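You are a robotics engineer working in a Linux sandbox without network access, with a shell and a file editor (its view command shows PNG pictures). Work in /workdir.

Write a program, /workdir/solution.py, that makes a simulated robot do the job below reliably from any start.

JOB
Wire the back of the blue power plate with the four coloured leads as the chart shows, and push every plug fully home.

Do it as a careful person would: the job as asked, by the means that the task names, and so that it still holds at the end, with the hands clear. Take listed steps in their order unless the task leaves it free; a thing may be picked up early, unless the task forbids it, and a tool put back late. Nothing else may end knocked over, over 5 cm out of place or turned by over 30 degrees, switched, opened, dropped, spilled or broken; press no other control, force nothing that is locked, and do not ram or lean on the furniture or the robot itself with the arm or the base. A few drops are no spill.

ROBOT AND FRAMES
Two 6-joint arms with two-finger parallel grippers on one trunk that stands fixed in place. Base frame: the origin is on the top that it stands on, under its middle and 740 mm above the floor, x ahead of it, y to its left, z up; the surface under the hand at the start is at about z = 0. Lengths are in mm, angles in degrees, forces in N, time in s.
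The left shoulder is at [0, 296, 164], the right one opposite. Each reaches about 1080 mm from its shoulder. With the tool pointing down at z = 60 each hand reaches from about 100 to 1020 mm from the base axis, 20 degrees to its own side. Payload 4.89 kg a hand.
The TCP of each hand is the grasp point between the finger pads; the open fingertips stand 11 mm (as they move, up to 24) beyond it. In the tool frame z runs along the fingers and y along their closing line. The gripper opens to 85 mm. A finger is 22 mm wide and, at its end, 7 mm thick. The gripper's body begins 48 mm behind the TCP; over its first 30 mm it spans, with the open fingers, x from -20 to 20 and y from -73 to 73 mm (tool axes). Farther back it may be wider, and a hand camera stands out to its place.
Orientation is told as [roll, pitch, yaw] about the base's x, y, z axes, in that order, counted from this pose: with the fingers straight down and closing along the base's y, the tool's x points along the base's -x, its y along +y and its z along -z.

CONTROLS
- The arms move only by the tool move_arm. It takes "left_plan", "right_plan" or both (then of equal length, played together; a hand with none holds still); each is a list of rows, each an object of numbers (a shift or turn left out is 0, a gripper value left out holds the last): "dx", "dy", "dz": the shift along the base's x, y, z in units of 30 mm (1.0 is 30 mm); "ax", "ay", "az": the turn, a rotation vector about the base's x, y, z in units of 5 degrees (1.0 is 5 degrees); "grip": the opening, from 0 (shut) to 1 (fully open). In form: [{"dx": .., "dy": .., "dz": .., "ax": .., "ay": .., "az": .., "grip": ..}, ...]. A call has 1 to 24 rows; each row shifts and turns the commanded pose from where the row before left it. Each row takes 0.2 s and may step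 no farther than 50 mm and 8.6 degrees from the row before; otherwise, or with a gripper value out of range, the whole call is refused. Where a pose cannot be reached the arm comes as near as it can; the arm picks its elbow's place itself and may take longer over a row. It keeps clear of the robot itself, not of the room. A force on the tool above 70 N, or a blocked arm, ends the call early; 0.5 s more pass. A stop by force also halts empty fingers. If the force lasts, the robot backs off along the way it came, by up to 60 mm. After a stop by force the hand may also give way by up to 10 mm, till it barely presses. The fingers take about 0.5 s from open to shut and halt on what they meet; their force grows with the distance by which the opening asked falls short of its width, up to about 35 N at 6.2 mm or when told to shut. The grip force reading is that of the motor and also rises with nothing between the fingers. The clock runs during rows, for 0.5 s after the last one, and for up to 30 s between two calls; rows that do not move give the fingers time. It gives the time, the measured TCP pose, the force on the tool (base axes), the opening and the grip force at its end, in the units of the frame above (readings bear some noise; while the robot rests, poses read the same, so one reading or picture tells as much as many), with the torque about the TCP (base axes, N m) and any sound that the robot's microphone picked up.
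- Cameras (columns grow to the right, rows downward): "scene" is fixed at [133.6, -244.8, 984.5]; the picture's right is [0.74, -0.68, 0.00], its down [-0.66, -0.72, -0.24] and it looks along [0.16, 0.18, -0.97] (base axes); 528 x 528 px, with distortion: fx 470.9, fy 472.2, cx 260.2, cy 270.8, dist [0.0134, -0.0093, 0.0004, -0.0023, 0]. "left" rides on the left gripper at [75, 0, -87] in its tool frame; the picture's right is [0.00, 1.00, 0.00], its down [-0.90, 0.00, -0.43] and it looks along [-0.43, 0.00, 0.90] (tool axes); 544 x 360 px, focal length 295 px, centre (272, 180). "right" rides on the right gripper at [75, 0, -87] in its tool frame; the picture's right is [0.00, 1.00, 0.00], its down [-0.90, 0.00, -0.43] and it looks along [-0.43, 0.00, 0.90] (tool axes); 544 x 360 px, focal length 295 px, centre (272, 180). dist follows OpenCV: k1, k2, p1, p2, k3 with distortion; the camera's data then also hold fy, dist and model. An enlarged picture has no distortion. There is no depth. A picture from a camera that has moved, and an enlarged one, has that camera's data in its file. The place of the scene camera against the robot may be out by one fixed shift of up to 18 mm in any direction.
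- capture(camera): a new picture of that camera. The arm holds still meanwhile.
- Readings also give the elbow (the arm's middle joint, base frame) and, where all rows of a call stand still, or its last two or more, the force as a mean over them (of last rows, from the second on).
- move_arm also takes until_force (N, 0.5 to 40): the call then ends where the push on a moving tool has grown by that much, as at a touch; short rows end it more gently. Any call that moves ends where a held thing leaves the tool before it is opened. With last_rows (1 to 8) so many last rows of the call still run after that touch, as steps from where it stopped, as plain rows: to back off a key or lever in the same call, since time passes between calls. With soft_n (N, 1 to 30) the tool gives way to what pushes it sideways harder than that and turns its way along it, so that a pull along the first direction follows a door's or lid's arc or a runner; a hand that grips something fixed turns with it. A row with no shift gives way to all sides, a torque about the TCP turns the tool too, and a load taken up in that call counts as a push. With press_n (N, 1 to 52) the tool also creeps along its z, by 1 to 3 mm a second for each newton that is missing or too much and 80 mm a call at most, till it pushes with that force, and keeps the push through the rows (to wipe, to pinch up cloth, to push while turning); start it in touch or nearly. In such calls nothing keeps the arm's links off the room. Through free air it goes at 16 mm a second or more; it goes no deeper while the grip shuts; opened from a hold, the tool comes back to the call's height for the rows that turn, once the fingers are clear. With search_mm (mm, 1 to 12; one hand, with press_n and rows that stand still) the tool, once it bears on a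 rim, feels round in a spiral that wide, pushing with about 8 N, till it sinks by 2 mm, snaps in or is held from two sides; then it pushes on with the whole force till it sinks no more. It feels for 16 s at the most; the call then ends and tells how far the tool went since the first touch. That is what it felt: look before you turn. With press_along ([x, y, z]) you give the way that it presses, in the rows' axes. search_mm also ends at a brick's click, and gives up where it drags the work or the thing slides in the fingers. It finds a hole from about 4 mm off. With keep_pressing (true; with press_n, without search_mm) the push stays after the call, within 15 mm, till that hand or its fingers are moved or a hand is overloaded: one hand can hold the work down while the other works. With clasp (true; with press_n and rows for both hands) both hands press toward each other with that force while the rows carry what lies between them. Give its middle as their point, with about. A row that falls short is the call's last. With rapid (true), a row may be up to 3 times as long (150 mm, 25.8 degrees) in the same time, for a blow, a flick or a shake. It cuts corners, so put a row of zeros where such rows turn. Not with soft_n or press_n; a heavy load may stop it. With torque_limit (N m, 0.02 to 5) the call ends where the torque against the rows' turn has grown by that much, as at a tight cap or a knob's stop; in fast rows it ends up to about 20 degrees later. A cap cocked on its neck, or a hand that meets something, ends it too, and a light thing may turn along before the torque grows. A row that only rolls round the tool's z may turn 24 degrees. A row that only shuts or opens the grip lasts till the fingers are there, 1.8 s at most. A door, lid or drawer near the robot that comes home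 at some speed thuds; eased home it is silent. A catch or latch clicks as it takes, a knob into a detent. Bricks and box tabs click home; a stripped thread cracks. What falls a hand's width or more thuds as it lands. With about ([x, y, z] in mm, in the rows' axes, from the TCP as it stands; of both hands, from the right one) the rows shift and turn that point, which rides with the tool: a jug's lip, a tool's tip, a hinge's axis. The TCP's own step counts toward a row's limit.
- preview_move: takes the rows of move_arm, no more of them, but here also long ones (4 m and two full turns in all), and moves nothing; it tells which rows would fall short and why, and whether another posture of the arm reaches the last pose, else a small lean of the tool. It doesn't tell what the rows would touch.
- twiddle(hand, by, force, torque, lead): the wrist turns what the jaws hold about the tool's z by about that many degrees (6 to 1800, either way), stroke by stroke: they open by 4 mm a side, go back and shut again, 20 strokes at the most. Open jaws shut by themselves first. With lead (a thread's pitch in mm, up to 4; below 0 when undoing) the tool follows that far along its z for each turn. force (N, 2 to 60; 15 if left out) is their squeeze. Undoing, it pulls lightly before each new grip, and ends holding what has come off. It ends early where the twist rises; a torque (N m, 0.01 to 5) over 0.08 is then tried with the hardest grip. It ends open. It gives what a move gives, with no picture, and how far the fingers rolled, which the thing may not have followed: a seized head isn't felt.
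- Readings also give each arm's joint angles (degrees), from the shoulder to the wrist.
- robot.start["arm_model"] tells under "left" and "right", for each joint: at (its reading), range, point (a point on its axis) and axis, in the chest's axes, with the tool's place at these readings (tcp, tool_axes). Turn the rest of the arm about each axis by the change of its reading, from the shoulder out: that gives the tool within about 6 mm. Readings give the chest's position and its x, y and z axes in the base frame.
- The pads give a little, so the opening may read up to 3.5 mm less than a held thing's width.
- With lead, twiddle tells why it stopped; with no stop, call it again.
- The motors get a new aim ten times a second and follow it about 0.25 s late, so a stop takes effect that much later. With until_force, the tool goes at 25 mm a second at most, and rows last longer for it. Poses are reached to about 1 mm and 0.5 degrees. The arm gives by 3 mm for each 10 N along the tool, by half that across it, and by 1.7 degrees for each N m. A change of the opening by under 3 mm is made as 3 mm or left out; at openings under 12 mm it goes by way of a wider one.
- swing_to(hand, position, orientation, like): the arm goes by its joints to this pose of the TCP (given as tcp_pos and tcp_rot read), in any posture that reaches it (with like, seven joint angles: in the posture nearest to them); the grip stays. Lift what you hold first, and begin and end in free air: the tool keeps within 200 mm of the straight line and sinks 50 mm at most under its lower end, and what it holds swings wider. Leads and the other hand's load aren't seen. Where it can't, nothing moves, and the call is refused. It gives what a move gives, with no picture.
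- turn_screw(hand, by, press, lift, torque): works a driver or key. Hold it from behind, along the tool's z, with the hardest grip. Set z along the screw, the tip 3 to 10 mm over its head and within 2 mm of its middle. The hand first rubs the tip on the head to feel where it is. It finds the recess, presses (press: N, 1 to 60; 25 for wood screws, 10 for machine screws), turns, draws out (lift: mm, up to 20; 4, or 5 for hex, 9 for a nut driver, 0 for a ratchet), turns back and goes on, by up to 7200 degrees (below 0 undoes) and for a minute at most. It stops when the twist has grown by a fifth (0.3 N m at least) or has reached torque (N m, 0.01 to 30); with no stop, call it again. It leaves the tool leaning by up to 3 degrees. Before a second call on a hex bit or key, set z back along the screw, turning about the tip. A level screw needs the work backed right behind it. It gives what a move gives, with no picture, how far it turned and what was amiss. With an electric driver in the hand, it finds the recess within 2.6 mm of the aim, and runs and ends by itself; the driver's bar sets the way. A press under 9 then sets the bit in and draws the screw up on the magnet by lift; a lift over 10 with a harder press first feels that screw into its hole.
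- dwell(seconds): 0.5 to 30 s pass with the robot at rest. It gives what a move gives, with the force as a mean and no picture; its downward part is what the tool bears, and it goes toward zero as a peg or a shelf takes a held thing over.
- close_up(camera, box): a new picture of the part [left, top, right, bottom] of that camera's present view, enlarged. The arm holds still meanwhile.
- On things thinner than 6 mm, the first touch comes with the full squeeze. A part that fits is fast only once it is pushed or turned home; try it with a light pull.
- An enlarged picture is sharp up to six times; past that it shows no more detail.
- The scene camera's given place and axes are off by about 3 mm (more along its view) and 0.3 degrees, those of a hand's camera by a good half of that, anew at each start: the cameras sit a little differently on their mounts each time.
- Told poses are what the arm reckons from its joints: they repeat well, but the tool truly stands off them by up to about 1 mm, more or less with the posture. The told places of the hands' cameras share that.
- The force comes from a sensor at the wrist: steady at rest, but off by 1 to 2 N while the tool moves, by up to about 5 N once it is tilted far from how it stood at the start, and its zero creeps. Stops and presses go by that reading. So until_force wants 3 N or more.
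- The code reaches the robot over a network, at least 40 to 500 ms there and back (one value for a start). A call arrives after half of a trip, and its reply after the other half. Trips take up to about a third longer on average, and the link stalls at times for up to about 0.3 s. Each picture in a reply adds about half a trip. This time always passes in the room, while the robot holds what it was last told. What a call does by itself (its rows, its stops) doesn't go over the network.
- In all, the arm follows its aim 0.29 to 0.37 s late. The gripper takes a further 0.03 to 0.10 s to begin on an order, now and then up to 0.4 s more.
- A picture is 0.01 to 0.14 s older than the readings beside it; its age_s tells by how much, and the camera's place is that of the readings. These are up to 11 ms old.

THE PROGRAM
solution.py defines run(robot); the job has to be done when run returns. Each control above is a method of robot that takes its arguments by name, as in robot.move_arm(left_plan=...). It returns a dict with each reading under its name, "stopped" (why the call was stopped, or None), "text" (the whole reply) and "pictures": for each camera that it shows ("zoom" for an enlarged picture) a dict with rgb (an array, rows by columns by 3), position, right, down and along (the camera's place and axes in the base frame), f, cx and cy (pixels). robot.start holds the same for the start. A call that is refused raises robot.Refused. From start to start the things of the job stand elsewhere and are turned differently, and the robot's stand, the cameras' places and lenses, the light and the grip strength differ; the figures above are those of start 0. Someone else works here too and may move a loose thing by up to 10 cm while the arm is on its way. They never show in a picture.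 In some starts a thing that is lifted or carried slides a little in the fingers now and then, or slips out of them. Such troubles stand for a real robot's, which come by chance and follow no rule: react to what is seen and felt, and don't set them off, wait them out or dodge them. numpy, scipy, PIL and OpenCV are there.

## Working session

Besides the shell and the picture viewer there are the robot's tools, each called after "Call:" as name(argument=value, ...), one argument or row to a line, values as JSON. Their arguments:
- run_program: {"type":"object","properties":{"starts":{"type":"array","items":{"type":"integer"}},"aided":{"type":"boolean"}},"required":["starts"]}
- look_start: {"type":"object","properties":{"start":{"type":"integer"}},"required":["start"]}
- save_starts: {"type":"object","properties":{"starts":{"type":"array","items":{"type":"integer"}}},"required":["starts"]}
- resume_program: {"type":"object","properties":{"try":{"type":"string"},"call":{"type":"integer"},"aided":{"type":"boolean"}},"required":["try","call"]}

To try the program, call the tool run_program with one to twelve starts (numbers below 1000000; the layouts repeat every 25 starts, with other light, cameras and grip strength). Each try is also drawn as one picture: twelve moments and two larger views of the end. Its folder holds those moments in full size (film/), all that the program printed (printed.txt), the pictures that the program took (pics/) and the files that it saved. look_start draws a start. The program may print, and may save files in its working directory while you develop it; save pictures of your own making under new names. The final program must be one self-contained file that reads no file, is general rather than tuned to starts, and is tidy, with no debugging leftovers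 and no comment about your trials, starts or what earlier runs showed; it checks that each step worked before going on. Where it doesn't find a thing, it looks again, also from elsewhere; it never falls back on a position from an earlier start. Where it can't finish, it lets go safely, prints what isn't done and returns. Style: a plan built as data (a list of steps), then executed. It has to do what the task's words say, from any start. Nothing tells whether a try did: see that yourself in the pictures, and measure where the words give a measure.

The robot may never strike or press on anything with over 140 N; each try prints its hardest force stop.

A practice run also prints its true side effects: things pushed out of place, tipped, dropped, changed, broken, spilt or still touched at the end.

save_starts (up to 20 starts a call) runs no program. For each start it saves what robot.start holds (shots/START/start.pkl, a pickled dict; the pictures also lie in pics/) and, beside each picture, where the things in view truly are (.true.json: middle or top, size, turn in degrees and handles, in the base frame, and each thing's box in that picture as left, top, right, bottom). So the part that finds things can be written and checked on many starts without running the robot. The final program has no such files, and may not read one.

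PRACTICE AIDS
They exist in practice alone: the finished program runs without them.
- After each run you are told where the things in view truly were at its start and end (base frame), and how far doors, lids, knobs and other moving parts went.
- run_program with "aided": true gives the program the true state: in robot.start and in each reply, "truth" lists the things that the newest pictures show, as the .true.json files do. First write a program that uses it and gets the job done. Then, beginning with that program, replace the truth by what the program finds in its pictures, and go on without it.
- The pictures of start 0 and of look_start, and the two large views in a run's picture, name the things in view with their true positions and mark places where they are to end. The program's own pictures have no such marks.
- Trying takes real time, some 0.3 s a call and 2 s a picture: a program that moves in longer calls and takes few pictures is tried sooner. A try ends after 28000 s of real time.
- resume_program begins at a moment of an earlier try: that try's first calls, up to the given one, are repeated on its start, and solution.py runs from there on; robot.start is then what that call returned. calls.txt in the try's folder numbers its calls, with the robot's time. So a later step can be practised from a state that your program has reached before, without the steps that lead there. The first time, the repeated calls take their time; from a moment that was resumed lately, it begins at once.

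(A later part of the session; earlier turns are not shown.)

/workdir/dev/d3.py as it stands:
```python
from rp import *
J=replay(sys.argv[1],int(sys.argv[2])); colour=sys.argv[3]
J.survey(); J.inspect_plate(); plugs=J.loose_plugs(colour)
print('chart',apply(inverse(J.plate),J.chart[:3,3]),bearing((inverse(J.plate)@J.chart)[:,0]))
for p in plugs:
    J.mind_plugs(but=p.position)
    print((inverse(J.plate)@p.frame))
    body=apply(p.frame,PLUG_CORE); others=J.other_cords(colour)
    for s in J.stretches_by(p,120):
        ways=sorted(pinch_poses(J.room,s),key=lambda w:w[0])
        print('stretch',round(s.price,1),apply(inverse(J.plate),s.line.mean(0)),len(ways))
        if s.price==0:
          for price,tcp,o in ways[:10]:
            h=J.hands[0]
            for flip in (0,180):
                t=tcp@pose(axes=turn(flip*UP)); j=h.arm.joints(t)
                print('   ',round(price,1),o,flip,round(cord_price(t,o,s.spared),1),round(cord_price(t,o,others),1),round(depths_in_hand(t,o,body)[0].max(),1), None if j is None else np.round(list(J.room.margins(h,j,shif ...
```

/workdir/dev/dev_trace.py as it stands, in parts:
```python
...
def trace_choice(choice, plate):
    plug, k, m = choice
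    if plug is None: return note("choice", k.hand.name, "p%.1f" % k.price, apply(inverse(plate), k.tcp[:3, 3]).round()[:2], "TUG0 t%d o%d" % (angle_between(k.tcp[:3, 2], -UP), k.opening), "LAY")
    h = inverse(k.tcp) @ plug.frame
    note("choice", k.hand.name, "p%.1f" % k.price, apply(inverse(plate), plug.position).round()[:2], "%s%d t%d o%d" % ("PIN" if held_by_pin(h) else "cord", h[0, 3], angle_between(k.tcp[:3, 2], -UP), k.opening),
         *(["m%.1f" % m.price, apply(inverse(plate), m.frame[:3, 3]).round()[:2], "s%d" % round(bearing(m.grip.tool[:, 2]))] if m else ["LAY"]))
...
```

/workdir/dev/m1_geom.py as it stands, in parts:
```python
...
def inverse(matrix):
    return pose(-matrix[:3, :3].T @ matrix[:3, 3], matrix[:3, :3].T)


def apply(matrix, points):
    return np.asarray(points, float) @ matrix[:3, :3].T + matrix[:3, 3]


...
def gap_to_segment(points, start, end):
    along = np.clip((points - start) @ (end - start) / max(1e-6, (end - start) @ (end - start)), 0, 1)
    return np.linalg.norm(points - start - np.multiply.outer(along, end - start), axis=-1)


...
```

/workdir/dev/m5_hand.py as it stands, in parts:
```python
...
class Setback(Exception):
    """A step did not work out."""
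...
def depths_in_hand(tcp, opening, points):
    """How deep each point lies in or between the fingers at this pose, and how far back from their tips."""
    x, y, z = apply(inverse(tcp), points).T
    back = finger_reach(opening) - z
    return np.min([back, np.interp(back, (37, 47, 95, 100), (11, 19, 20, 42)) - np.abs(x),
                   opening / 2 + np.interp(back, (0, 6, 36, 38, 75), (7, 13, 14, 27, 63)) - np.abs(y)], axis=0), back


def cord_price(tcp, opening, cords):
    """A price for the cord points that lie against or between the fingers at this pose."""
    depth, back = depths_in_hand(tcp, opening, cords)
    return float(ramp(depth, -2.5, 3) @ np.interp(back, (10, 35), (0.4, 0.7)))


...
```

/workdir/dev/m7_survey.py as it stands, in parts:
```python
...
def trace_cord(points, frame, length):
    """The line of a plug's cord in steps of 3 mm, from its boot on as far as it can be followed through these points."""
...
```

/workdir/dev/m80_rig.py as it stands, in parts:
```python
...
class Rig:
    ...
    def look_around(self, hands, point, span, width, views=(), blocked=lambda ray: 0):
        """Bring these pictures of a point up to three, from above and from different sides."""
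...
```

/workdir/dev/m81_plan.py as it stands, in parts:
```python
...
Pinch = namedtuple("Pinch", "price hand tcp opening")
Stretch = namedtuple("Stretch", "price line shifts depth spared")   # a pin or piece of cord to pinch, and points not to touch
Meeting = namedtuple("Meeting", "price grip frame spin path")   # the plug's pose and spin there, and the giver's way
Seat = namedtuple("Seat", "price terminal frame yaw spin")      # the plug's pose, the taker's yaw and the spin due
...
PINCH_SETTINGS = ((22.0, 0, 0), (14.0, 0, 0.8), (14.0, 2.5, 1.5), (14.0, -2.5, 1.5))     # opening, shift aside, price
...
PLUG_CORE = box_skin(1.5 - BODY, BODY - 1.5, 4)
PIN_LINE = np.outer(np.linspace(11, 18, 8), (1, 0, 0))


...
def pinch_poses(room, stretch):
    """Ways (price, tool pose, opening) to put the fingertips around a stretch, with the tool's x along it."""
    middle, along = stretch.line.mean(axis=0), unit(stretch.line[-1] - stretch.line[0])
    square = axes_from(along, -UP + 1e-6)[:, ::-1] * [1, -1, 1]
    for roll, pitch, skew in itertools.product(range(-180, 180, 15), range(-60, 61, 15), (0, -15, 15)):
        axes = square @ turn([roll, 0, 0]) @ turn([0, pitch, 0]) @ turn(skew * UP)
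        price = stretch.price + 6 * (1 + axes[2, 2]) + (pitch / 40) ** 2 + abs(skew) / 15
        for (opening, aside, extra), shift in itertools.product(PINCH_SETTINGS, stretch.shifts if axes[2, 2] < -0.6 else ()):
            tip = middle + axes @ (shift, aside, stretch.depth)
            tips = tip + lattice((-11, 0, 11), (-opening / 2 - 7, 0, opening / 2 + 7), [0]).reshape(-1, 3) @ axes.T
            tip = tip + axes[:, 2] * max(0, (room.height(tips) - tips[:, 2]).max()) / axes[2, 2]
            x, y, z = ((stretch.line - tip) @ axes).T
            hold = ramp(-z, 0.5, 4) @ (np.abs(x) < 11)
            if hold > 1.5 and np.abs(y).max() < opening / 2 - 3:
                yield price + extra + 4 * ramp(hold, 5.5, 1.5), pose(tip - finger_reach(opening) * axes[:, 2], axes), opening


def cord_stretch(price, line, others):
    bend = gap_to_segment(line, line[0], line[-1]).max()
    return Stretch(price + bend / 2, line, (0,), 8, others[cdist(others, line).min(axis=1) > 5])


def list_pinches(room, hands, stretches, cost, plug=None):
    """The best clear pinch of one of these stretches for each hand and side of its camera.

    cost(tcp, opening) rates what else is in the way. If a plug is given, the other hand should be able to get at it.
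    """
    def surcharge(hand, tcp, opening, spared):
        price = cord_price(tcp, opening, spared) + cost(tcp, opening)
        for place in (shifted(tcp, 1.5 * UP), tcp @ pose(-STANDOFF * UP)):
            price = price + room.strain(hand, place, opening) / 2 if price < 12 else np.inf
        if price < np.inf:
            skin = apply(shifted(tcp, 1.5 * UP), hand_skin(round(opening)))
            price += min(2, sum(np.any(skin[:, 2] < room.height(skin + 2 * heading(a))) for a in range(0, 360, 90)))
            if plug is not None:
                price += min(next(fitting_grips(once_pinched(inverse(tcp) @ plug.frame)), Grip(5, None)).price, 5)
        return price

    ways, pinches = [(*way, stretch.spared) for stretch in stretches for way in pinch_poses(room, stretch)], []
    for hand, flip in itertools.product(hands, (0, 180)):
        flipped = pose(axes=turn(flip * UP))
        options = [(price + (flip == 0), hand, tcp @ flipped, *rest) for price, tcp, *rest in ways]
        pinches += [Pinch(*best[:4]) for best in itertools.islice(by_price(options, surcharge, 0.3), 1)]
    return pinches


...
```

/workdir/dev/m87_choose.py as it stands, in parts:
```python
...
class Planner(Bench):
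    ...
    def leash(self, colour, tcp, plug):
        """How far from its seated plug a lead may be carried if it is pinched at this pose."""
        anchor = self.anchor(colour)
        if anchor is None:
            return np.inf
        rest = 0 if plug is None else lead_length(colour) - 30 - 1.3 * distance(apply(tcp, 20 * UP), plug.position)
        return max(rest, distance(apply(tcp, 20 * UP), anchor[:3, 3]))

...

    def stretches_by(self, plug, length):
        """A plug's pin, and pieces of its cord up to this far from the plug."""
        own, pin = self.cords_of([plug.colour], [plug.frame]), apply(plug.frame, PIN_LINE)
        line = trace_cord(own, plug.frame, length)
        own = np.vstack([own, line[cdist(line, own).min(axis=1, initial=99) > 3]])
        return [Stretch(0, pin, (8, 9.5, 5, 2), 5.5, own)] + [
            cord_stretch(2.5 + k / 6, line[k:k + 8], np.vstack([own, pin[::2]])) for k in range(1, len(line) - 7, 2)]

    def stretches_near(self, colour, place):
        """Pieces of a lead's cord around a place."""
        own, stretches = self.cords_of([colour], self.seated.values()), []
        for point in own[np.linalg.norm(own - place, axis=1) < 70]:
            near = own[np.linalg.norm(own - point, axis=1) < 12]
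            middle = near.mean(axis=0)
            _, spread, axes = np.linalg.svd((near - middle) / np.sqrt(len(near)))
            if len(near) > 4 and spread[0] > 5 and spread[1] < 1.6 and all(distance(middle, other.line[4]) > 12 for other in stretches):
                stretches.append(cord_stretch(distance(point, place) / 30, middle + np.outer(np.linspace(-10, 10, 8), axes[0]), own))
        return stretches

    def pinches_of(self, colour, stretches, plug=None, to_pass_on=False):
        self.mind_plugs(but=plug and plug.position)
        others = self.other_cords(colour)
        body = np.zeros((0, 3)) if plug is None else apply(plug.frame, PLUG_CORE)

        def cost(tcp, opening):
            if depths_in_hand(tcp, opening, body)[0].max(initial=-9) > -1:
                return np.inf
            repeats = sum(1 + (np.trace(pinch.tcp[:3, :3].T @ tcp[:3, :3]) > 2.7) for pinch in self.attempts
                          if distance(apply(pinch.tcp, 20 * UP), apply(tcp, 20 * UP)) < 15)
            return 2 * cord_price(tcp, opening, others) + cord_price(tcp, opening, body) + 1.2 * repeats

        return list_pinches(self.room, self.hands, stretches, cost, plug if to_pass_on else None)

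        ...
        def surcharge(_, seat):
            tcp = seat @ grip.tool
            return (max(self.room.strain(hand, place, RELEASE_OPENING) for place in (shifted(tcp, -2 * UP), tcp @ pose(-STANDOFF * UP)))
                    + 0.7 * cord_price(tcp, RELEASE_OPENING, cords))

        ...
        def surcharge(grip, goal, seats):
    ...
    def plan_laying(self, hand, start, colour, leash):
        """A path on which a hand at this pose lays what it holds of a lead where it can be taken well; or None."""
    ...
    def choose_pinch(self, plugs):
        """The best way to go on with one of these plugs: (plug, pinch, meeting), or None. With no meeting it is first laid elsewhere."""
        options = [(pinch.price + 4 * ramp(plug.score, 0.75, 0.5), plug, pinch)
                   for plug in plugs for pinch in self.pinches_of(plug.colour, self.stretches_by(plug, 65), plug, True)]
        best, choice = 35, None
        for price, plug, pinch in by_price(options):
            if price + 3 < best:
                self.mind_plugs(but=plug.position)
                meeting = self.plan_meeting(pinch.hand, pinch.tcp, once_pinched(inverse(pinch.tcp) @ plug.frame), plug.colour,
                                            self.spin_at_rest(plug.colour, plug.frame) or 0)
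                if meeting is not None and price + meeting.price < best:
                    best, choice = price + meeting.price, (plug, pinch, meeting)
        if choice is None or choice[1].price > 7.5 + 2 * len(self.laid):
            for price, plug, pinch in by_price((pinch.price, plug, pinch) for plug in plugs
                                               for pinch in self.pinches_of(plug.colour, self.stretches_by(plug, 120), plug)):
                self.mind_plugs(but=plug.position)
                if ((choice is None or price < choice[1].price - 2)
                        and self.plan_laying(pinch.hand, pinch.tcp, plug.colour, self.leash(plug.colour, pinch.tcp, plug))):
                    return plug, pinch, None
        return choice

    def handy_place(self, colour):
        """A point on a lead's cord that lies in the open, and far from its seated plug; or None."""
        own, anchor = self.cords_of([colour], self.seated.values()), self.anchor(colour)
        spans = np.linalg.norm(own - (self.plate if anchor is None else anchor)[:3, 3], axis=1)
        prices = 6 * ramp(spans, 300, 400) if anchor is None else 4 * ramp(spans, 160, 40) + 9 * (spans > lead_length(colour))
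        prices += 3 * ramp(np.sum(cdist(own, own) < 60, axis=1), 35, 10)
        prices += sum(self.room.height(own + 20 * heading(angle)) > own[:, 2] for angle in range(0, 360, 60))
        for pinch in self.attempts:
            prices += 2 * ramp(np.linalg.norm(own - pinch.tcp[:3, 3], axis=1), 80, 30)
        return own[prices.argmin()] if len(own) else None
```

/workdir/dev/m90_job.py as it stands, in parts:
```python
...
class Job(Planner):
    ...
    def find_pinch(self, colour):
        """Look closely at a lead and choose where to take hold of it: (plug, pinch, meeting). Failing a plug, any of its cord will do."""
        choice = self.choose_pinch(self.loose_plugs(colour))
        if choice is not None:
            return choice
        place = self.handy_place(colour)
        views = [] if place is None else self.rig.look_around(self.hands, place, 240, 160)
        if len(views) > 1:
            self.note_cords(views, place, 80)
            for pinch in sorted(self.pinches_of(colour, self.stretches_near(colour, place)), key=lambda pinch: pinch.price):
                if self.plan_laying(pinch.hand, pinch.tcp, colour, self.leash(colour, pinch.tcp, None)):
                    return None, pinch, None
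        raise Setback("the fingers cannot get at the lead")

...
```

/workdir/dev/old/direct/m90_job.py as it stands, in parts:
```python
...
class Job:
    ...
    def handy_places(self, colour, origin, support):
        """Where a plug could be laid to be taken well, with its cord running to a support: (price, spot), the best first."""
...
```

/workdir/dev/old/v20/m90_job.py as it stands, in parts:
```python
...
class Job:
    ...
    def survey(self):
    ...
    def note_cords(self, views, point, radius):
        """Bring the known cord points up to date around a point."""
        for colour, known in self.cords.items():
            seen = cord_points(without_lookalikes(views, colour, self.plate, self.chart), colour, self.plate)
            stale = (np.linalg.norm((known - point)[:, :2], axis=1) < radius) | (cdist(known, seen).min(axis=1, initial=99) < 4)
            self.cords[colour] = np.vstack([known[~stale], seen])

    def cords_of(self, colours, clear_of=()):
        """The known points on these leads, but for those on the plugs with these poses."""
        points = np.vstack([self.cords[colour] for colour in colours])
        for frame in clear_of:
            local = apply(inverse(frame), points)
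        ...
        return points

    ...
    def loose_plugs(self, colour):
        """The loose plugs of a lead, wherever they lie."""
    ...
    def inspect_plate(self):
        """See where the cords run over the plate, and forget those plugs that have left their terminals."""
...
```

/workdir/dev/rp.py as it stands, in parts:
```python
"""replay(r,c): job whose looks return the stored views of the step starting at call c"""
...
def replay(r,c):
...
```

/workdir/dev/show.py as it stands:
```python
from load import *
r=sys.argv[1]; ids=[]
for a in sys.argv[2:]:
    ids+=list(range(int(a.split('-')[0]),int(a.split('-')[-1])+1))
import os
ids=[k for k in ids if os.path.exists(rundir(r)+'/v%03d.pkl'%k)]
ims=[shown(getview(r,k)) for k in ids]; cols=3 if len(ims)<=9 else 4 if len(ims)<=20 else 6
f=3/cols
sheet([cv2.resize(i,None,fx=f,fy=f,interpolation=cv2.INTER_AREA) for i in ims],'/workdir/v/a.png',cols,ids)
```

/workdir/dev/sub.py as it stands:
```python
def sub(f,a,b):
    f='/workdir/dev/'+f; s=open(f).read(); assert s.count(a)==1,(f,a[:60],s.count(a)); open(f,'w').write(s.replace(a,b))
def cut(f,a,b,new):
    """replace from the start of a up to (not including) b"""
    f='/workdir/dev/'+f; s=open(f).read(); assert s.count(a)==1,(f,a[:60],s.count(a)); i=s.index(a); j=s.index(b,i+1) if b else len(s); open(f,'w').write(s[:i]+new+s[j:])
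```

```bash
cd /workdir/dev; cat > e.py <<'E'
from sub import *
f='m81_plan.py'
sub(f,'''Stretch = namedtuple("Stretch", "price line shifts depth spared")   # a pin or piece of cord to pinch, and points not to touch
''','''Stretch = namedtuple("Stretch", "price line shifts depth settings spared barred")   # what to pinch, and points to keep off
''')
sub(f,'''PIN_LINE = np.outer(np.linspace(11, 18, 8), (1, 0, 0))
''','''PIN_LINE = np.linspace((11, 0, 0), (18, 0, 0), 8)
WHOLE_PLUG = [(np.linspace((-9, 2.5, 0), (9, 2.5, 0), 8), 28.0), (np.linspace((5, -7, 0), (5, 7, 0), 8), 36.0)]     # middle line, opening
NO_POINTS = np.zeros((0, 3))
''')
sub(f,"itertools.product(PINCH_SETTINGS, stretch.shifts","itertools.product(stretch.settings, stretch.shifts")
sub(f,'''def cord_stretch(price, line, others):
    bend = gap_to_segment(line, line[0], line[-1]).max()
    return Stretch(price + bend / 2, line, (0,), 8, others[cdist(others, line).min(axis=1) > 5])
''','''def cord_stretch(price, line, others, barred=NO_POINTS):
    bend = gap_to_segment(line, line[0], line[-1]).max()
    return Stretch(price + bend / 2, line, (0,), 8, PINCH_SETTINGS, others[cdist(others, line).min(axis=1) > 5], barred)
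''')
sub(f,'''    def surcharge(hand, tcp, opening, spared):
        price = cord_price(tcp, opening, spared) + cost(tcp, opening)
''','''    def surcharge(hand, tcp, opening, stretch):
        if depths_in_hand(tcp, opening, stretch.barred)[0].max(initial=-9) > -1:
            return np.inf
        price = cord_price(tcp, opening, np.vstack([stretch.spared, stretch.barred])) + cost(tcp, opening)
''')
sub(f,"[(*way, stretch.spared) for stretch","[(*way, stretch) for stretch")
f='m87_choose.py'
cut(f,'''        own, pin = self.cords_of([plug.colour], [plug.frame])''','''    def stretches_near''','''        own, pin, body = self.cords_of([plug.colour], [plug.frame]), apply(plug.frame, PIN_LINE), apply(plug.frame, PLUG_CORE)
        line = trace_cord(own, plug.frame, length)
        own = np.vstack([own, line[cdist(line, own).min(axis=1, initial=99) > 3]])
        return ([Stretch(0, pin, (8, 9.5, 5, 2), 5.5, PINCH_SETTINGS, own, body)]
                + [cord_stretch(2.5 + k / 6, line[k:k + 8], np.vstack([own, pin[::2]]), body) for k in range(1, len(line) - 7, 2)]
                + [Stretch(3, apply(plug.frame, middle), (0, -4, 4, -8), 5.5, [(opening, 0, 0)], own, NO_POINTS)
                   for middle, opening in WHOLE_PLUG if whole])

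''')
sub(f,'''    def stretches_by(self, plug, length):
        """A plug's pin, and pieces of its cord up to this far from the plug."""''','''    def stretches_by(self, plug, length, whole=False):
        """A plug's pin, pieces of its cord up to this far from the plug, and if asked the whole plug."""''')
cut(f,'''        body = np.zeros((0, 3)) if plug is None else apply(plug.frame, PLUG_CORE)''','''            repeats =''','''
        def cost(tcp, opening):
''')
sub(f," + cord_price(tcp, opening, body) + 1.2"," + 1.2")
sub(f,"self.stretches_by(plug, 120), plug)","self.stretches_by(plug, 120, whole=True), plug)")
sub(f,'''    def handy_place(self, colour):
        """A point on a lead's cord that lies in the open, and far from its seated plug; or None."""''','''    def handy_places(self, colour):
        """Points on a lead's cord, first those that lie in the open and far from its seated plug."""''')
sub(f,'''        return own[prices.argmin()] if len(own) else None''','''        while prices.min(initial=np.inf) < np.inf:
            place = own[prices.argmin()]
            prices[np.linalg.norm(own - place, axis=1) < 70] = np.inf
            yield place''')
f='m90_job.py'
cut(f,'''        place = self.handy_place(colour)''','''        raise Setback("the fingers cannot get at the lead")''','''        for place in itertools.islice(self.handy_places(colour), 3):
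            views = self.rig.look_around(self.hands, place, 240, 160)
            if len(views) > 1:
                self.note_cords(views, place, 80)
                for pinch in sorted(self.pinches_of(colour, self.stretches_near(colour, place)), key=lambda pinch: pinch.price):
                    if self.plan_laying(pinch.hand, pinch.tcp, colour, self.leash(colour, pinch.tcp, None)):
                        return None, pinch, None
''')
E
python3 e.py; grep -n "np.zeros((0, 3))" m*.py
cat > d4.py <<'E'
from rp import *
for a in sys.argv[1:]:
    r,c,colour=a.split(':')
    J=replay(r,int(c)); J.survey(); J.inspect_plate(); plugs=J.loose_plugs(colour)
    t=time.time(); ch=J.choose_pinch(plugs)
    if ch: trace_choice(ch,J.plate); print(inverse(ch[1].tcp)@ch[0].frame)
    if ch and ch[2] is None: print('lay at',apply(inverse(J.plate),J.plan_laying(ch[1].hand,ch[1].tcp,colour,J.leash(colour,ch[1].tcp,ch[0]))[-1][:3,3]))
    print(ch is not None,time.time()-t)
E
python3 d4.py 026_start159:652:red 026_start159:710:red | grep -v ^spots
```

```text
m7_survey.py:158:    maps, found = [distances_to(mark, view) for mark, view in zip(marks, views)], [np.zeros((0, 3))]
m81_plan.py:27:NO_POINTS = np.zeros((0, 3))
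m85_bench.py:27:        self.cords = {colour: np.zeros((0, 3)) for colour in WIRING}
m90_job.py:58:        spots, self.cords[colour], self.spots[colour] = self.spots[colour], np.zeros((0, 3)), []
choice left p5.7 [ 21. 128.] cord-7 t9 o28 LAY
[[-0.97 -0.26 -0.01 -7.35]
 [-0.26  0.97  0.03 -2.41]
 [ 0.    0.03 -1.   19.03]
 [ 0.    0.    0.    1.  ]]
lay at [60.05 99.99 39.72]
True 0.5095889568328857
False 0.33198022842407227
```

```bash
cd /workdir/dev; python3 lg.py 026_start155 | cut -c1-900; cat sv.py; cat se1.py; grep -n "under\|seated" ../runs/026_start155/log.txt | cut -c1-200
```

```text
026_start155 
c31 MAP THE BENCH: 
c49 YELLOW1: ex24:0.86(142,-81,5) ex27:0.81(182,-97,5) {R p6.9 [142 -82] PIN-23 t11 o14 m5.4 [-50 110] s0} o4.0 held31:0.77 P(40,-155) NRl P(40,-155) P(40,-155) NRl P(40,-155) s15o12.5 switchOUT-105 ins(0,-0,-0)S pr-0.0 
c146 YELLOW2: ex47:0.89(33,-146,5) {L p4.0 [34 -147] PIN-22 t15 o14 m4.2 [-50 -110] s0} o4.0 held51:0.79 s0 socketL-120 ins(-1,0,-1)S pr-0.6  pr-0.5  pr-0.3 
c249 BLACK1: ex67:0.80(-69,-224,5) ex70:0.29(-107,0,38)~ ex73:none ex76:0.83(175,-187,5) P(-140,-125) {R p3.5 [176 -188] PIN22 t27 LAY} o4.0 P(-140,-125) !c323 laid right [40. -170. 40.] 4.0 
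c325 BLACK1: ex89:0.73(59,-168,11)~ ex92:0.75(-194,-104,14)~ {L p9.4 [-194 -104] PIN22 t7 o14 m5.1 [-100 110] s-30} o4.0 P(40,-215) s-30 inletN-120 ins(-2,1,-2)S pr-0.8 
c415 BLACK2: ex110:0.85(3,-243,5) {L p1.6 [4 -244] PIN22 t2 m5.1 [50 -110] s0} o4.0 s0o12.5 socketN-45 U116/3:b0.94 !c487 unwind 45.0 ins(-1,-1,-0)S pr-0.4  pr-0.6  pr-0.4 
c520 RED1: ex132:0.67(-293,-37,5) ex135:0.78(-259,-43,5) {L p6.6 [-259 -44] cord31 t5 o14 m3.9 [-100 110] s0} o2.0 held139:0.55[11,22,-1,-46,-6,-123] held142:0.80[6,6,-18,112,49,102] held145:0.72[8,8,-14,48,-50,-2] P(40,130) s-15 inletL90 U149/3:r0.51 !c631 unwind 90.0 U153/3:r0.40 !c646 sweep 50 0 1 U157/3:r0.39 !c659 unwind 30.0 ins(-3,1,2)S pr-0.3(+2.2) 
c682 RED2: ex173:0.72(-25,77,11)~ {R p7.3 [-25 78] cord-24 t34 m4.9 [0 110] s30} o1.5 held177:0.68[-2,0,-3,0,-169,-24] <c740 rce': 9 1.5  12 : changed> !c743 laid right [20. 130. 40.] 1.5 !c745 the lead is caught 
c745 RED2: ex189:0.84(4,144,9)~ {R p8.3 [4 145] cord23 t10 m3.1 [0 110] s15} o1.5 held193:0.75[33,7,-14,28,-8,56] held196:0.72[12,-2,-8,-161,-31,-1] s15 switchIN105 ins(-2,-3,2)S pr0.5  pr0.4(+2.8) !seen203:0.78,z-0.1  pr0.5 
c861 GREEN1: ex215:0.76(-278,-79,5) ex218:0.81(-269,54,5) {R p5.1 [-269 55] PIN22 t15 o14 m3.4 [-100 110] s0} o4.0 bp222:0.85[2,0,1,2,0,-1] P(-120,130) s0o12.5 socketE75 ins(0,0,2)S pr0.4 
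c953 GREEN2: ex236:0.73(-110,166,5) {R p5.8 [-110 166] PIN22 t15 o14 m4.5 [-100 110] s0} o4.0 bp240:0.77[3,-1,1,1,-2,-1] held240:0.78[2,-2,4,1,0,0] s0 inletE45 ins(1,-1,-0)S pr0.3  pr0.1  pr0.1 
c1049 LOOK THE PLATE OVER:  pr-0.0(+2.9) !seen250:0.69,z-0.5  pr-0.0  pr-0.0  pr0.3  <c1092  0.0  2 : passed its limit at 70 N (the readings are from after the stop)> pr0.3(+2.2) !seen253:0.78,z0.7  pr0.4 
c1106 LOOK THE PLATE OVER: 
c1115 DRAW THE HANDS CLEAR:
from load import *
# sv.py TITLE RUN:id,id ... : fitted plugs drawn on their views
ims=[];labs=[]
for a in sys.argv[2:]:
    r,ks=a.split(':'); ks=eval(ks+',')
    for p in pickle.load(open(rundir(r)+'/plugs.pkl','rb')):
        if p[0].startswith(sys.argv[1]) and p[1][0] in ks:
            for k in (p[1]*3)[:3]:
                class Q: colour=p[2]; frame=p[3]; position=p[3][:3,3]
                ims.append(draw(getview(r,k),Q,size=200,r=30)); labs.append('%s/%d'%(r[-3:],k))
sheet(ims,'../v/a.png',min(6,len(ims)),labs)
import load
from load import *
def mk(L,amax,hs):
    s, arcs = np.linspace(-L, L, L+1), []
    for aside, bend, height, slope in itertools.product(np.arange(0.1, amax, 1.5), np.linspace(-0.1, 0.1, 6), hs, range(-40, 41, 20)):
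        run, rise = np.outer(heading(slope)[:2], s)
        arcs.append(np.column_stack([BODY[0] - np.maximum(2, height + rise), np.sin(bend * run) / bend, aside + (1 - np.cos(bend * run)) / bend]))
    return np.vstack([np.array(arcs) @ turn([angle, 0, 0]) for angle in range(0, 360, 15)])
A=[arcs_under(),mk(12,8,(2,)),mk(16,8,(2,))]
for d in sorted(glob.glob('/workdir/runs/'+sys.argv[1])):
    r=d.split('/')[-1]
    try: P=pickle.load(open(d+'/plugs.pkl','rb')); plate=pickle.load(open(d+'/bench.pkl','rb'))[0]
    except Exception: continue
    for t,ids,colour,frame,sh in P:
        if t!='seated': continue
        V=[getview(r,k) for k in ids]; name=min(TERMINALS,key=lambda n:distance(apply(plate,TERMINALS[n]),frame[:3,3]))
        seat=seat_frame(plate,name,bearing((inverse(plate)@frame)[:,1])); out=[]
        for a in A:
            load.arcs_under=lambda:a
            s,c,shift=cord_under(V,seat,frame); out.append('%s%.2f(%.0f,%.0f)'%(c[0],s,np.hypot(*shift[:2]),shift[2]))
        print(r[:3],r[9:],ids[0],colour,name,'z%.1f tilt%.1f'%(frame[2,3]-seat[2,3],angle_between(frame[:3,0],-UP)),*out)
127: 232.7 c138 w325 under [35, 36, 37] red 0.0 [0.38 3.08 8.  ]
210: 395.8 c230 w531 under [55, 56, 57] red 0.0 [0.04 0.09 8.  ]
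375: 735.4 c407 w993 under [98, 99, 100] black 0.07 [ 0.62 -1.47  6.  ]
450: 861.2 c487 w1204 under [116, 117, 118] black 0.94 [-3.75  4.81  4.  ]
464: 884.9 c501 w1264 under [120, 121, 122] red 0.0 [-0.1  -0.01  6.  ]
583:1130.9 c631 w1687 under [149, 150, 151] red 0.51 [-0.63  4.56  4.  ]
598:1155.5 c646 w1743 under [153, 154, 155] red 0.4 [-1.87 -2.47  2.  ]
611:1173.5 c659 w1779 under [157, 158, 159] red 0.39 [-2.29 -5.65  4.  ]
625:1199.0 c673 w1823 under [161, 162, 163] red 0.15 [-1.17 -2.87  2.  ]
771:1456.5 c833 w2322 under [200, 201, 202] red 0.09 [-0.98  1.26  4.  ]
794:1496.0 c856 w2375 seated [203, 204, 205] red 0.78 [0.89 0.95 0.25 0.93] d [ 0.02  0.83 -0.05] [  1.11   2.51 -30.59]
876:1658.2 c945 w2605 under [224, 225, 226] red 0.0 [-1.26 -0.98  8.  ]
956:1798.6 c1031 w2831 under [244, 245, 246] red 0.0 [ 0.08 -0.06  8.  ]
997:1853.9 c1072 w2935 seated [250, 251, 252] yellow 0.69 [0.82 0.74 0.25 0.81] d [-0.81  0.1  -0.48] [ 0.8  -0.06 -0.08]
1028:1895.1 c1101 w2991 seated [253, 254, 255] red 0.78 [0.89 0.93 0.25 0.94] d [0.13 0.94 0.65] [ 0.35  1.88 -1.38]
```

```bash
cd /workdir/dev; sed -i 's/J.stretches_by(p,120)/J.stretches_by(p,120,True)/; s/if s.price==0:/if s.price in (0,3):/' d3.py; python3 d3.py 026_start159 710 red | grep -v ^spots; python3 show.py 026_start155 161-163 203-205 253-255
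```

```text
chart [-81.95 129.14   0.  ] 6.000000000000004
[[  0.45  -0.88   0.13 -30.13]
 [  0.89   0.45  -0.06 112.03]
 [ -0.01   0.14   0.99   6.16]
 [  0.     0.     0.     1.  ]]
stretch 0 [-23.63 124.99   6.05] 0
stretch 3.6 [-46.17 122.39  10.84] 13
stretch 3 [-32.34 113.14   6.51] 30
    3.5 28.0 0 15.6 0.0 10.4 [ -8.  -9.  77. 316. 181. 733.   0. 160.]
    3.5 28.0 180 15.6 0.0 10.4 [ 63.  -3.  77. 316. 169. 733.   0. 160.]
    4.0 28.0 0 14.7 0.0 10.0 [  1.  -9.  72. 317. 183. 731.   0. 159.]
    4.0 28.0 180 14.7 0.0 10.0 [ 64.   2.  72. 317. 181. 731.   0. 159.]
    4.1 28.0 0 4.8 0.0 8.3 [ -8.  -9.   7. 322. 170. 713.   0. 155.]
    4.1 28.0 180 4.8 0.0 8.3 [ 55.  -9.   7. 322. 151. 713.   0. 155.]
    4.5 28.0 0 16.7 0.0 9.9 [  1.  -9.  80. 316. 183. 731.   0. 159.]
    4.5 28.0 180 16.7 0.0 9.9 [ 63.   2.  80. 316. 181. 731.   0. 159.]
    4.5 28.0 0 2.8 0.0 7.8 [ -8.  -9.   4. 322. 169. 711.   0. 154.]
    4.5 28.0 180 2.8 0.0 7.8 [ 53.  -9.   4. 322. 150. 711.   0. 154.]
    4.7 28.0 0 19.0 0.0 9.0 [ -8.  -9.  77. 314. 185. 763.   0. 163.]
    4.7 28.0 180 19.0 0.0 9.0 [ 51.   1.  77. 314. 181. 763.   0. 163.]
    5.1 28.0 0 5.0 0.0 7.7 [  2.  -9.   3. 322. 171. 711.   0. 154.]
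    5.1 28.0 180 5.0 0.0 7.7 [ 53.  -9.   3. 322. 163. 711.   0. 154.]
    5.3 28.0 0 18.3 0.0 8.3 [  1.  -9.  78. 314. 186. 761.   0. 163.]
    5.3 28.0 180 18.3 0.0 8.3 [ 51.   0.  78. 314. 192. 761.   0. 163.]
    5.5 28.0 0 18.5 0.0 8.5 [ -8.  -8.  76. 313. 185. 765.   0. 164.]
    5.5 28.0 180 18.5 0.0 8.5 [ 50.   1.  76. 313. 181. 765.   0. 164.]
    5.6 28.0 0 2.9 0.0 8.1 [  1.  -9.  -5. 322. 171. 710.   0. 154.]
    5.6 28.0 180 2.9 0.0 8.1 [ 53.  -9.  -5. 322. 163. 710.   0. 154.]
stretch 3 [-27.89 116.5    6.12] 0
```

View /workdir/v/a.png

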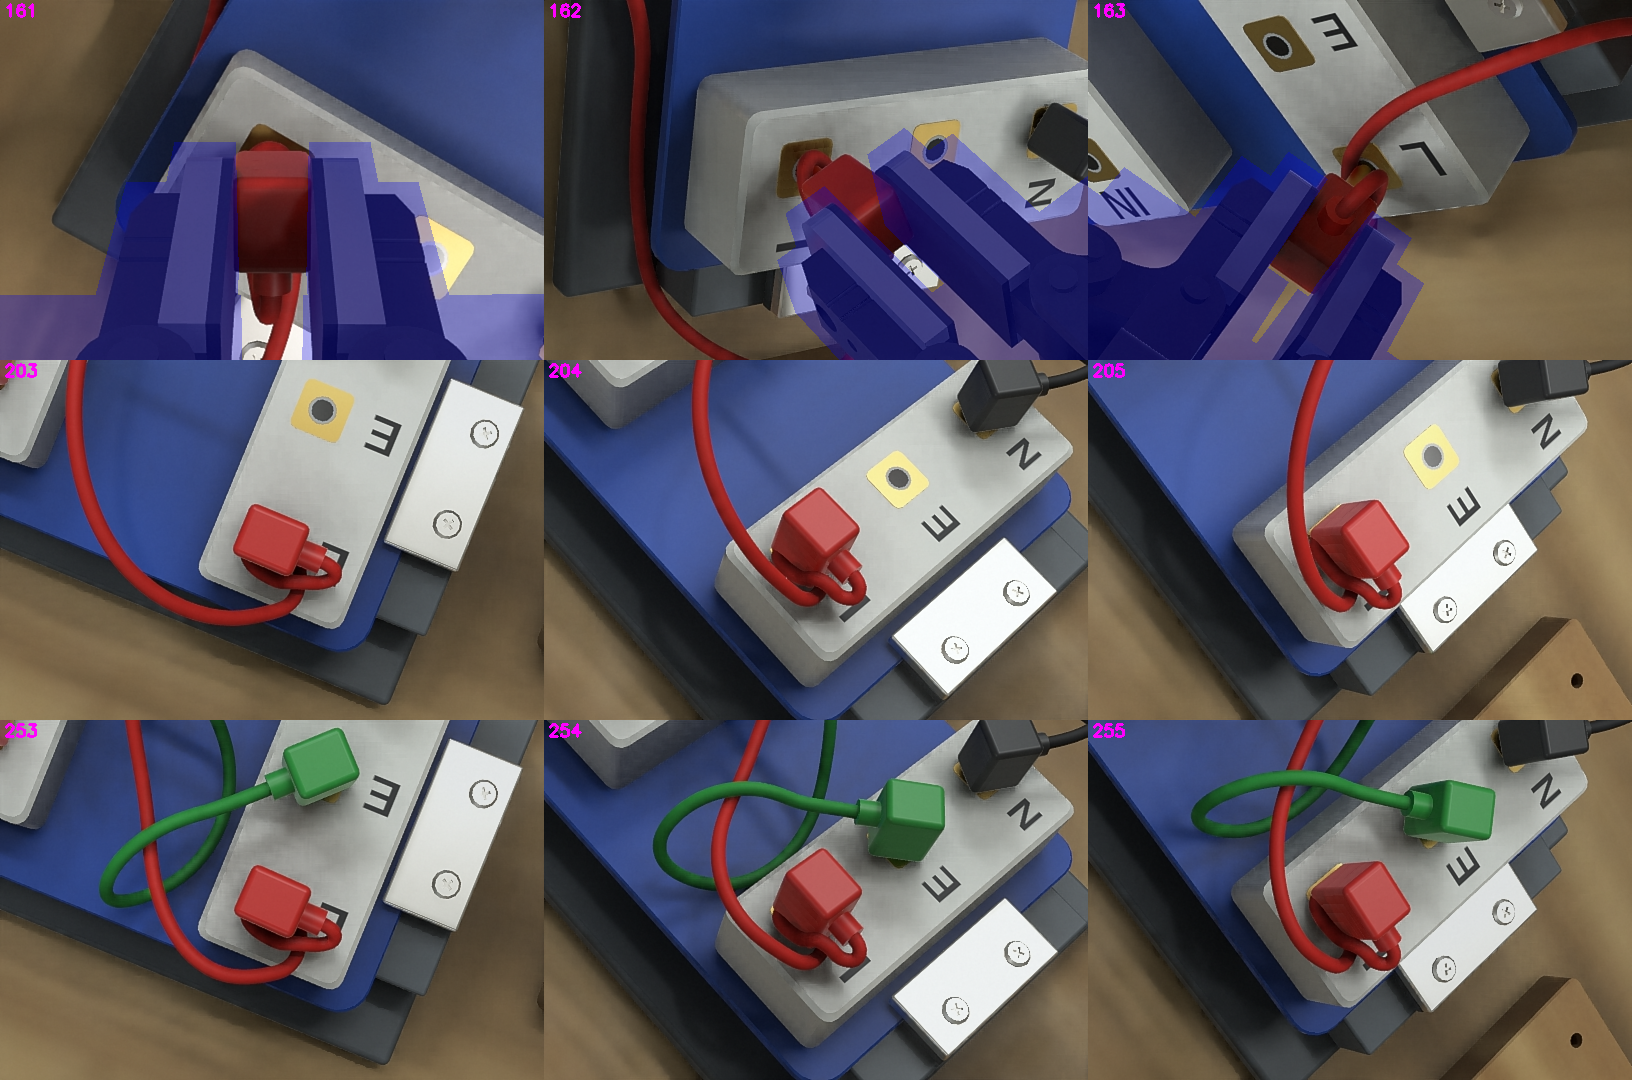

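```bash
cd /workdir/dev; python3 show.py 026_start155 145-160; grep -n "c6[0-7][0-9] " ../runs/026_start155/log.txt | cut -c1-220 | grep -v "mv l" | sed -n 1,70p
```

```text
554:1069.3 c601 w1569    mv r 17  [451.6, -1.7, 454.2] [12.0, 0.2, 66.0] F [-0.4, 0.1, 0.6] [0.0, -0.09, 0.0] o 85.2
555:1069.3 c602 w1570    view 146 right [438.44 -78.03 537.96] [ 0.    0.47 -0.88] 744
556:1071.3 c604 w1573    mv r 3  [404.1, 25.5, 454.8] [-12.4, -0.1, 54.6] F [-0.5, -0.3, -0.7] [0.04, -0.1, 0.0] o 85.2
557:1071.3 c605 w1574    view 147 right [345.68 -25.7  538.15] [ 0.41  0.24 -0.88] 745
558:1071.3 c605 w1576 held [145, 146, 147] red 0.72 [0.93 0.28 0.51 0.97] d [  7.74   7.55 -13.81] [ 47.54 -50.13  -2.15]
559:1071.3 c605 w1576 park [ 40. 130.   6.]
560:1076.7 c607 w1586    mv r 9  [330.1, -4.7, 400.8] [20.9, -56.4, 1.2] F [-0.5, -2.7, 0.3] [0.16, 0.0, 0.34] o 23.2
561:1078.7 c609 w1589    mv r 5  [387.9, 23.8, 362.1] [20.8, -56.5, 1.3] F [-1.1, -2.8, -0.2] [0.18, -0.11, 0.32] o 23.2
562:1080.7 c610 w1593    mv r 4 {'until_force': 6} [407.9, 32.1, 349.1] [21.7, -56.5, 0.5] F [-0.8, -2.2, 0.3] [0.11, -0.04, 0.27] o 23.2
563:1082.0 c611 w1595    mv r 2 {'until_force': 6} [406.5, 32.4, 348.8] [21.7, -56.5, 0.5] F [-1.3, -3.0, 0.6] [0.16, -0.04, 0.34] o 23.2
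564:1083.2 c612 w1598    mv r 1  [406.6, 32.4, 348.9] [21.2, -56.5, 1.0] F [-1.4, -3.3, -0.1] [0.21, -0.13, 0.36] o 12.0
565:1083.2 c612 w1598 received -15 12.0
568:1086.7 c614 w1602 deliver inlet L 90
570:1107.8 c617 w1640    mv r 24 {'until_force': 9} [386.2, -11.9, 144.5] [-0.1, 14.7, 8.0] F [-0.4, -0.2, -0.1] [0.02, -0.07, -0.02] o 12.0
571:1111.0 c618 w1647    mv r 3 {'until_force': 9} [368.7, 7.0, 107.4] [-0.1, 14.7, 8.0] F [-0.6, -0.4, 0.3] [0.03, -0.09, -0.02] o 12.0
572:1111.0 c619 w1648    view 148 right [318.58  -0.51 209.07] [ 0.18  0.02 -0.98] 784
573:1111.0 c619 w1648 in hand [148] red 0.6 [0.63 0.65 0.25 0.9 ] d [ 0.4  -0.27  0.38] [-0.01 -0.03  0.01]
574:1112.5 c620 w1653    mv r 2  [368.5, 8.0, 107.3] [-0.1, 14.7, 8.0] F [-0.7, -0.3, 0.7] [0.04, -0.12, 0.0] o 12.0
575:1114.1 c621 w1658    mv r 3 {'until_force': 5} [369.8, 7.2, 93.9] [0.0, 15.2, 7.5] F [-0.6, -0.8, 0.5] [0.07, -0.13, -0.01] o 12.0
576:1115.4 c622 w1660    mv r 2 {'until_force': 5} [368.6, 8.2, 93.0] [-0.1, 15.2, 8.1] F [-0.5, 0.0, 0.6] [-0.06, -0.15, 0.02] o 12.0
577:1115.4 c623 w1661    view 149 right [319.56   0.79 195.07] [ 0.18  0.02 -0.98] 886
579:1122.0 c626 w1673    view 150 left [ 82.53 -44.83 256.88] [ 0.81  0.13 -0.58] 1771
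581:1126.8 c629 w1681    view 151 left [290.83 202.47 204.28] [ 0.27 -0.78 -0.57] 1547
583:1130.9 c631 w1687 under [149, 150, 151] red 0.51 [-0.63  4.56  4.  ]
584:1130.9 c631 w1687 unwind 90.0
585:1138.2 c632 w1704    mv r 24 {'until_force': 9} [356.8, 45.3, 147.3] [-0.2, 15.0, 93.7] F [-0.9, 0.4, -0.7] [-0.1, -0.14, 0.02] o 12.0
586:1142.5 c633 w1713    mv r 6 {'until_force': 9} [360.2, 13.0, 107.4] [-0.1, 15.0, 97.8] F [-0.7, 0.1, -0.3] [-0.01, -0.1, 0.0] o 12.0
587:1142.5 c634 w1714    view 152 right [367.21 -37.51 209.27] [-0.02  0.18 -0.98] 784
588:1142.5 c634 w1714 in hand [152] red 0.61 [0.66 0.58 0.25 0.97] d [ 0.07 -0.28  0.11] [-0.01 -0.02  0.02]
589:1144.1 c635 w1717    mv r 2  [360.2, 13.1, 107.4] [-0.1, 15.0, 97.8] F [-0.6, 0.0, 0.0] [0.01, -0.1, 0.0] o 12.0
590:1145.7 c636 w1722    mv r 3 {'until_force': 5} [361.2, 12.6, 93.6] [-0.2, 15.0, 97.8] F [-0.4, 0.3, -0.3] [-0.02, -0.08, 0.01] o 12.0
591:1147.0 c637 w1725    mv r 2 {'until_force': 5} [360.9, 13.2, 93.1] [-0.2, 15.0, 97.8] F [-0.5, 0.4, 0.2] [-0.02, -0.1, 0.02] o 12.0
592:1147.0 c638 w1726    view 153 right [368.31 -37.41 195.17] [-0.02  0.18 -0.98] 886
594:1150.2 c641 w1733    view 154 left [363.49 289.59 255.98] [-0.01 -0.82 -0.57] 1770
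596:1152.8 c644 w1738    view 155 left [180.73 223.56 255.2 ] [ 0.52 -0.64 -0.57] 1770
598:1155.5 c646 w1743 under [153, 154, 155] red 0.4 [-1.87 -2.47  2.  ]
599:1155.5 c646 w1743 sweep 50 0 1
600:1162.2 c647 w1760    mv r 24 {'until_force': 7} [360.8, 12.8, 93.2] [-0.1, 15.0, 97.8] F [-0.8, -0.1, -0.2] [-0.02, -0.12, 0.02] o 12.0
601:1163.4 c648 w1762    mv r 2 {'until_force': 7} [360.8, 12.9, 93.2] [-0.1, 15.0, 97.8] F [-1.0, 0.4, 0.0] [-0.09, -0.13, 0.02] o 12.0
602:1163.4 c649 w1762    view 156 right [368.21 -37.71 195.27] [-0.02  0.18 -0.98] 784
603:1163.4 c649 w1762 in hand [156] red 0.63 [0.66 0.67 0.25 0.97] d [ 0.15 -0.3   0.16] [-0.03 -0.02  0.04]
604:1164.9 c650 w1765    mv r 2 {'until_force': 5} [360.9, 12.8, 93.2] [0.4, 14.9, 98.4] F [-0.1, -1.0, -0.2] [0.1, -0.01, -0.01] o 12.0
605:1164.9 c651 w1765    view 157 right [369.59 -37.5  195.17] [-0.03  0.18 -0.98] 888
607:1168.2 c654 w1770    view 158 left [362.9  289.5  256.18] [-0.   -0.82 -0.57] 1770
609:1170.8 c657 w1775    view 159 left [180.43 223.66 255.69] [ 0.52 -0.64 -0.57] 1770
611:1173.5 c659 w1779 under [157, 158, 159] red 0.39 [-2.29 -5.65  4.  ]
612:1173.5 c659 w1779 unwind 30.0
613:1181.4 c660 w1797    mv r 16 {'until_force': 9} [357.7, 10.6, 107.8] [-0.1, 14.9, 128.1] F [-1.4, 0.2, -0.5] [-0.05, -0.19, 0.05] o 12.0
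614:1181.4 c661 w1797    view 160 right [389.3  -29.67 209.87] [-0.11  0.15 -0.98] 784
615:1181.4 c661 w1797 in hand [160] red 0.64 [0.7  0.66 0.25 0.97] d [-0.12  0.14 -0.03] [-0.01 -0.04  0.01]
616:1182.9 c662 w1799    mv r 2  [358.7, 10.9, 107.6] [-0.1, 14.9, 128.1] F [-1.1, -0.3, 0.3] [0.06, -0.13, 0.05] o 12.0
617:1184.5 c663 w1803    mv r 3 {'until_force': 5} [357.9, 10.9, 93.7] [-0.1, 14.9, 127.6] F [-0.3, 0.5, 0.5] [-0.04, -0.09, -0.01] o 12.0
618:1185.8 c664 w1805    mv r 2 {'until_force': 5} [357.8, 12.0, 92.9] [0.2, 15.3, 128.2] F [-0.4, 0.3, 0.7] [-0.01, -0.09, 0.02] o 12.0
619:1185.8 c665 w1805    view 161 right [389.4  -27.69 194.97] [-0.11  0.14 -0.98] 885
621:1190.1 c668 w1811    view 162 left [ 565.11 -111.42  314.49] [-0.57  0.34 -0.74] 1771
623:1196.3 c671 w1820    view 163 left [180.43 222.96 256.28] [ 0.52 -0.63 -0.57] 1770
625:1199.0 c673 w1823 under [161, 162, 163] red 0.15 [-1.17 -2.87  2.  ]
626:1207.2 c674 w1840    mv r 5 {'press_n': 20, 'press_along': [0, 0, -1], 'search_mm': 5} [355.4, 12.8, 87.1] [-2.2, 18.4, 127.4] F [-0.3, 0.1, 1.1] [0.08, -0.12, 0.04] o 12.0 the right tool went since the first touch: 
627:1209.0 c675 w1843    mv r 5 {'press_n': 28, 'press_along': [0, 0, -1]} [355.5, 13.2, 84.2] [-2.1, 19.0, 127.2] F [-5.1, -6.1, 25.5] [-0.3, -0.12, -0.03] o 12.0
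628:1209.0 c675 w1843 inserted [-2.73  1.4   2.39] False True
629:1210.7 c676 w1845    mv r 1  [355.5, 13.2, 84.1] [-2.1, 19.0, 127.2] F [-0.9, -0.6, -0.1] [0.09, -0.13, 0.04] o 18.8
630:1212.9 c677 w1846    mv r 7  [332.4, 35.8, 168.9] [-2.1, 18.3, 127.3] F [-0.5, 0.4, 0.2] [-0.04, -0.07, -0.01] o 18.8
631:1215.4 c679 w1848    mv r 7  [362.4, 7.4, 121.8] [-0.1, 0.1, 90.2] F [-0.5, -0.8, 0.4] [0.11, -0.07, 0.02] o 0.0
```

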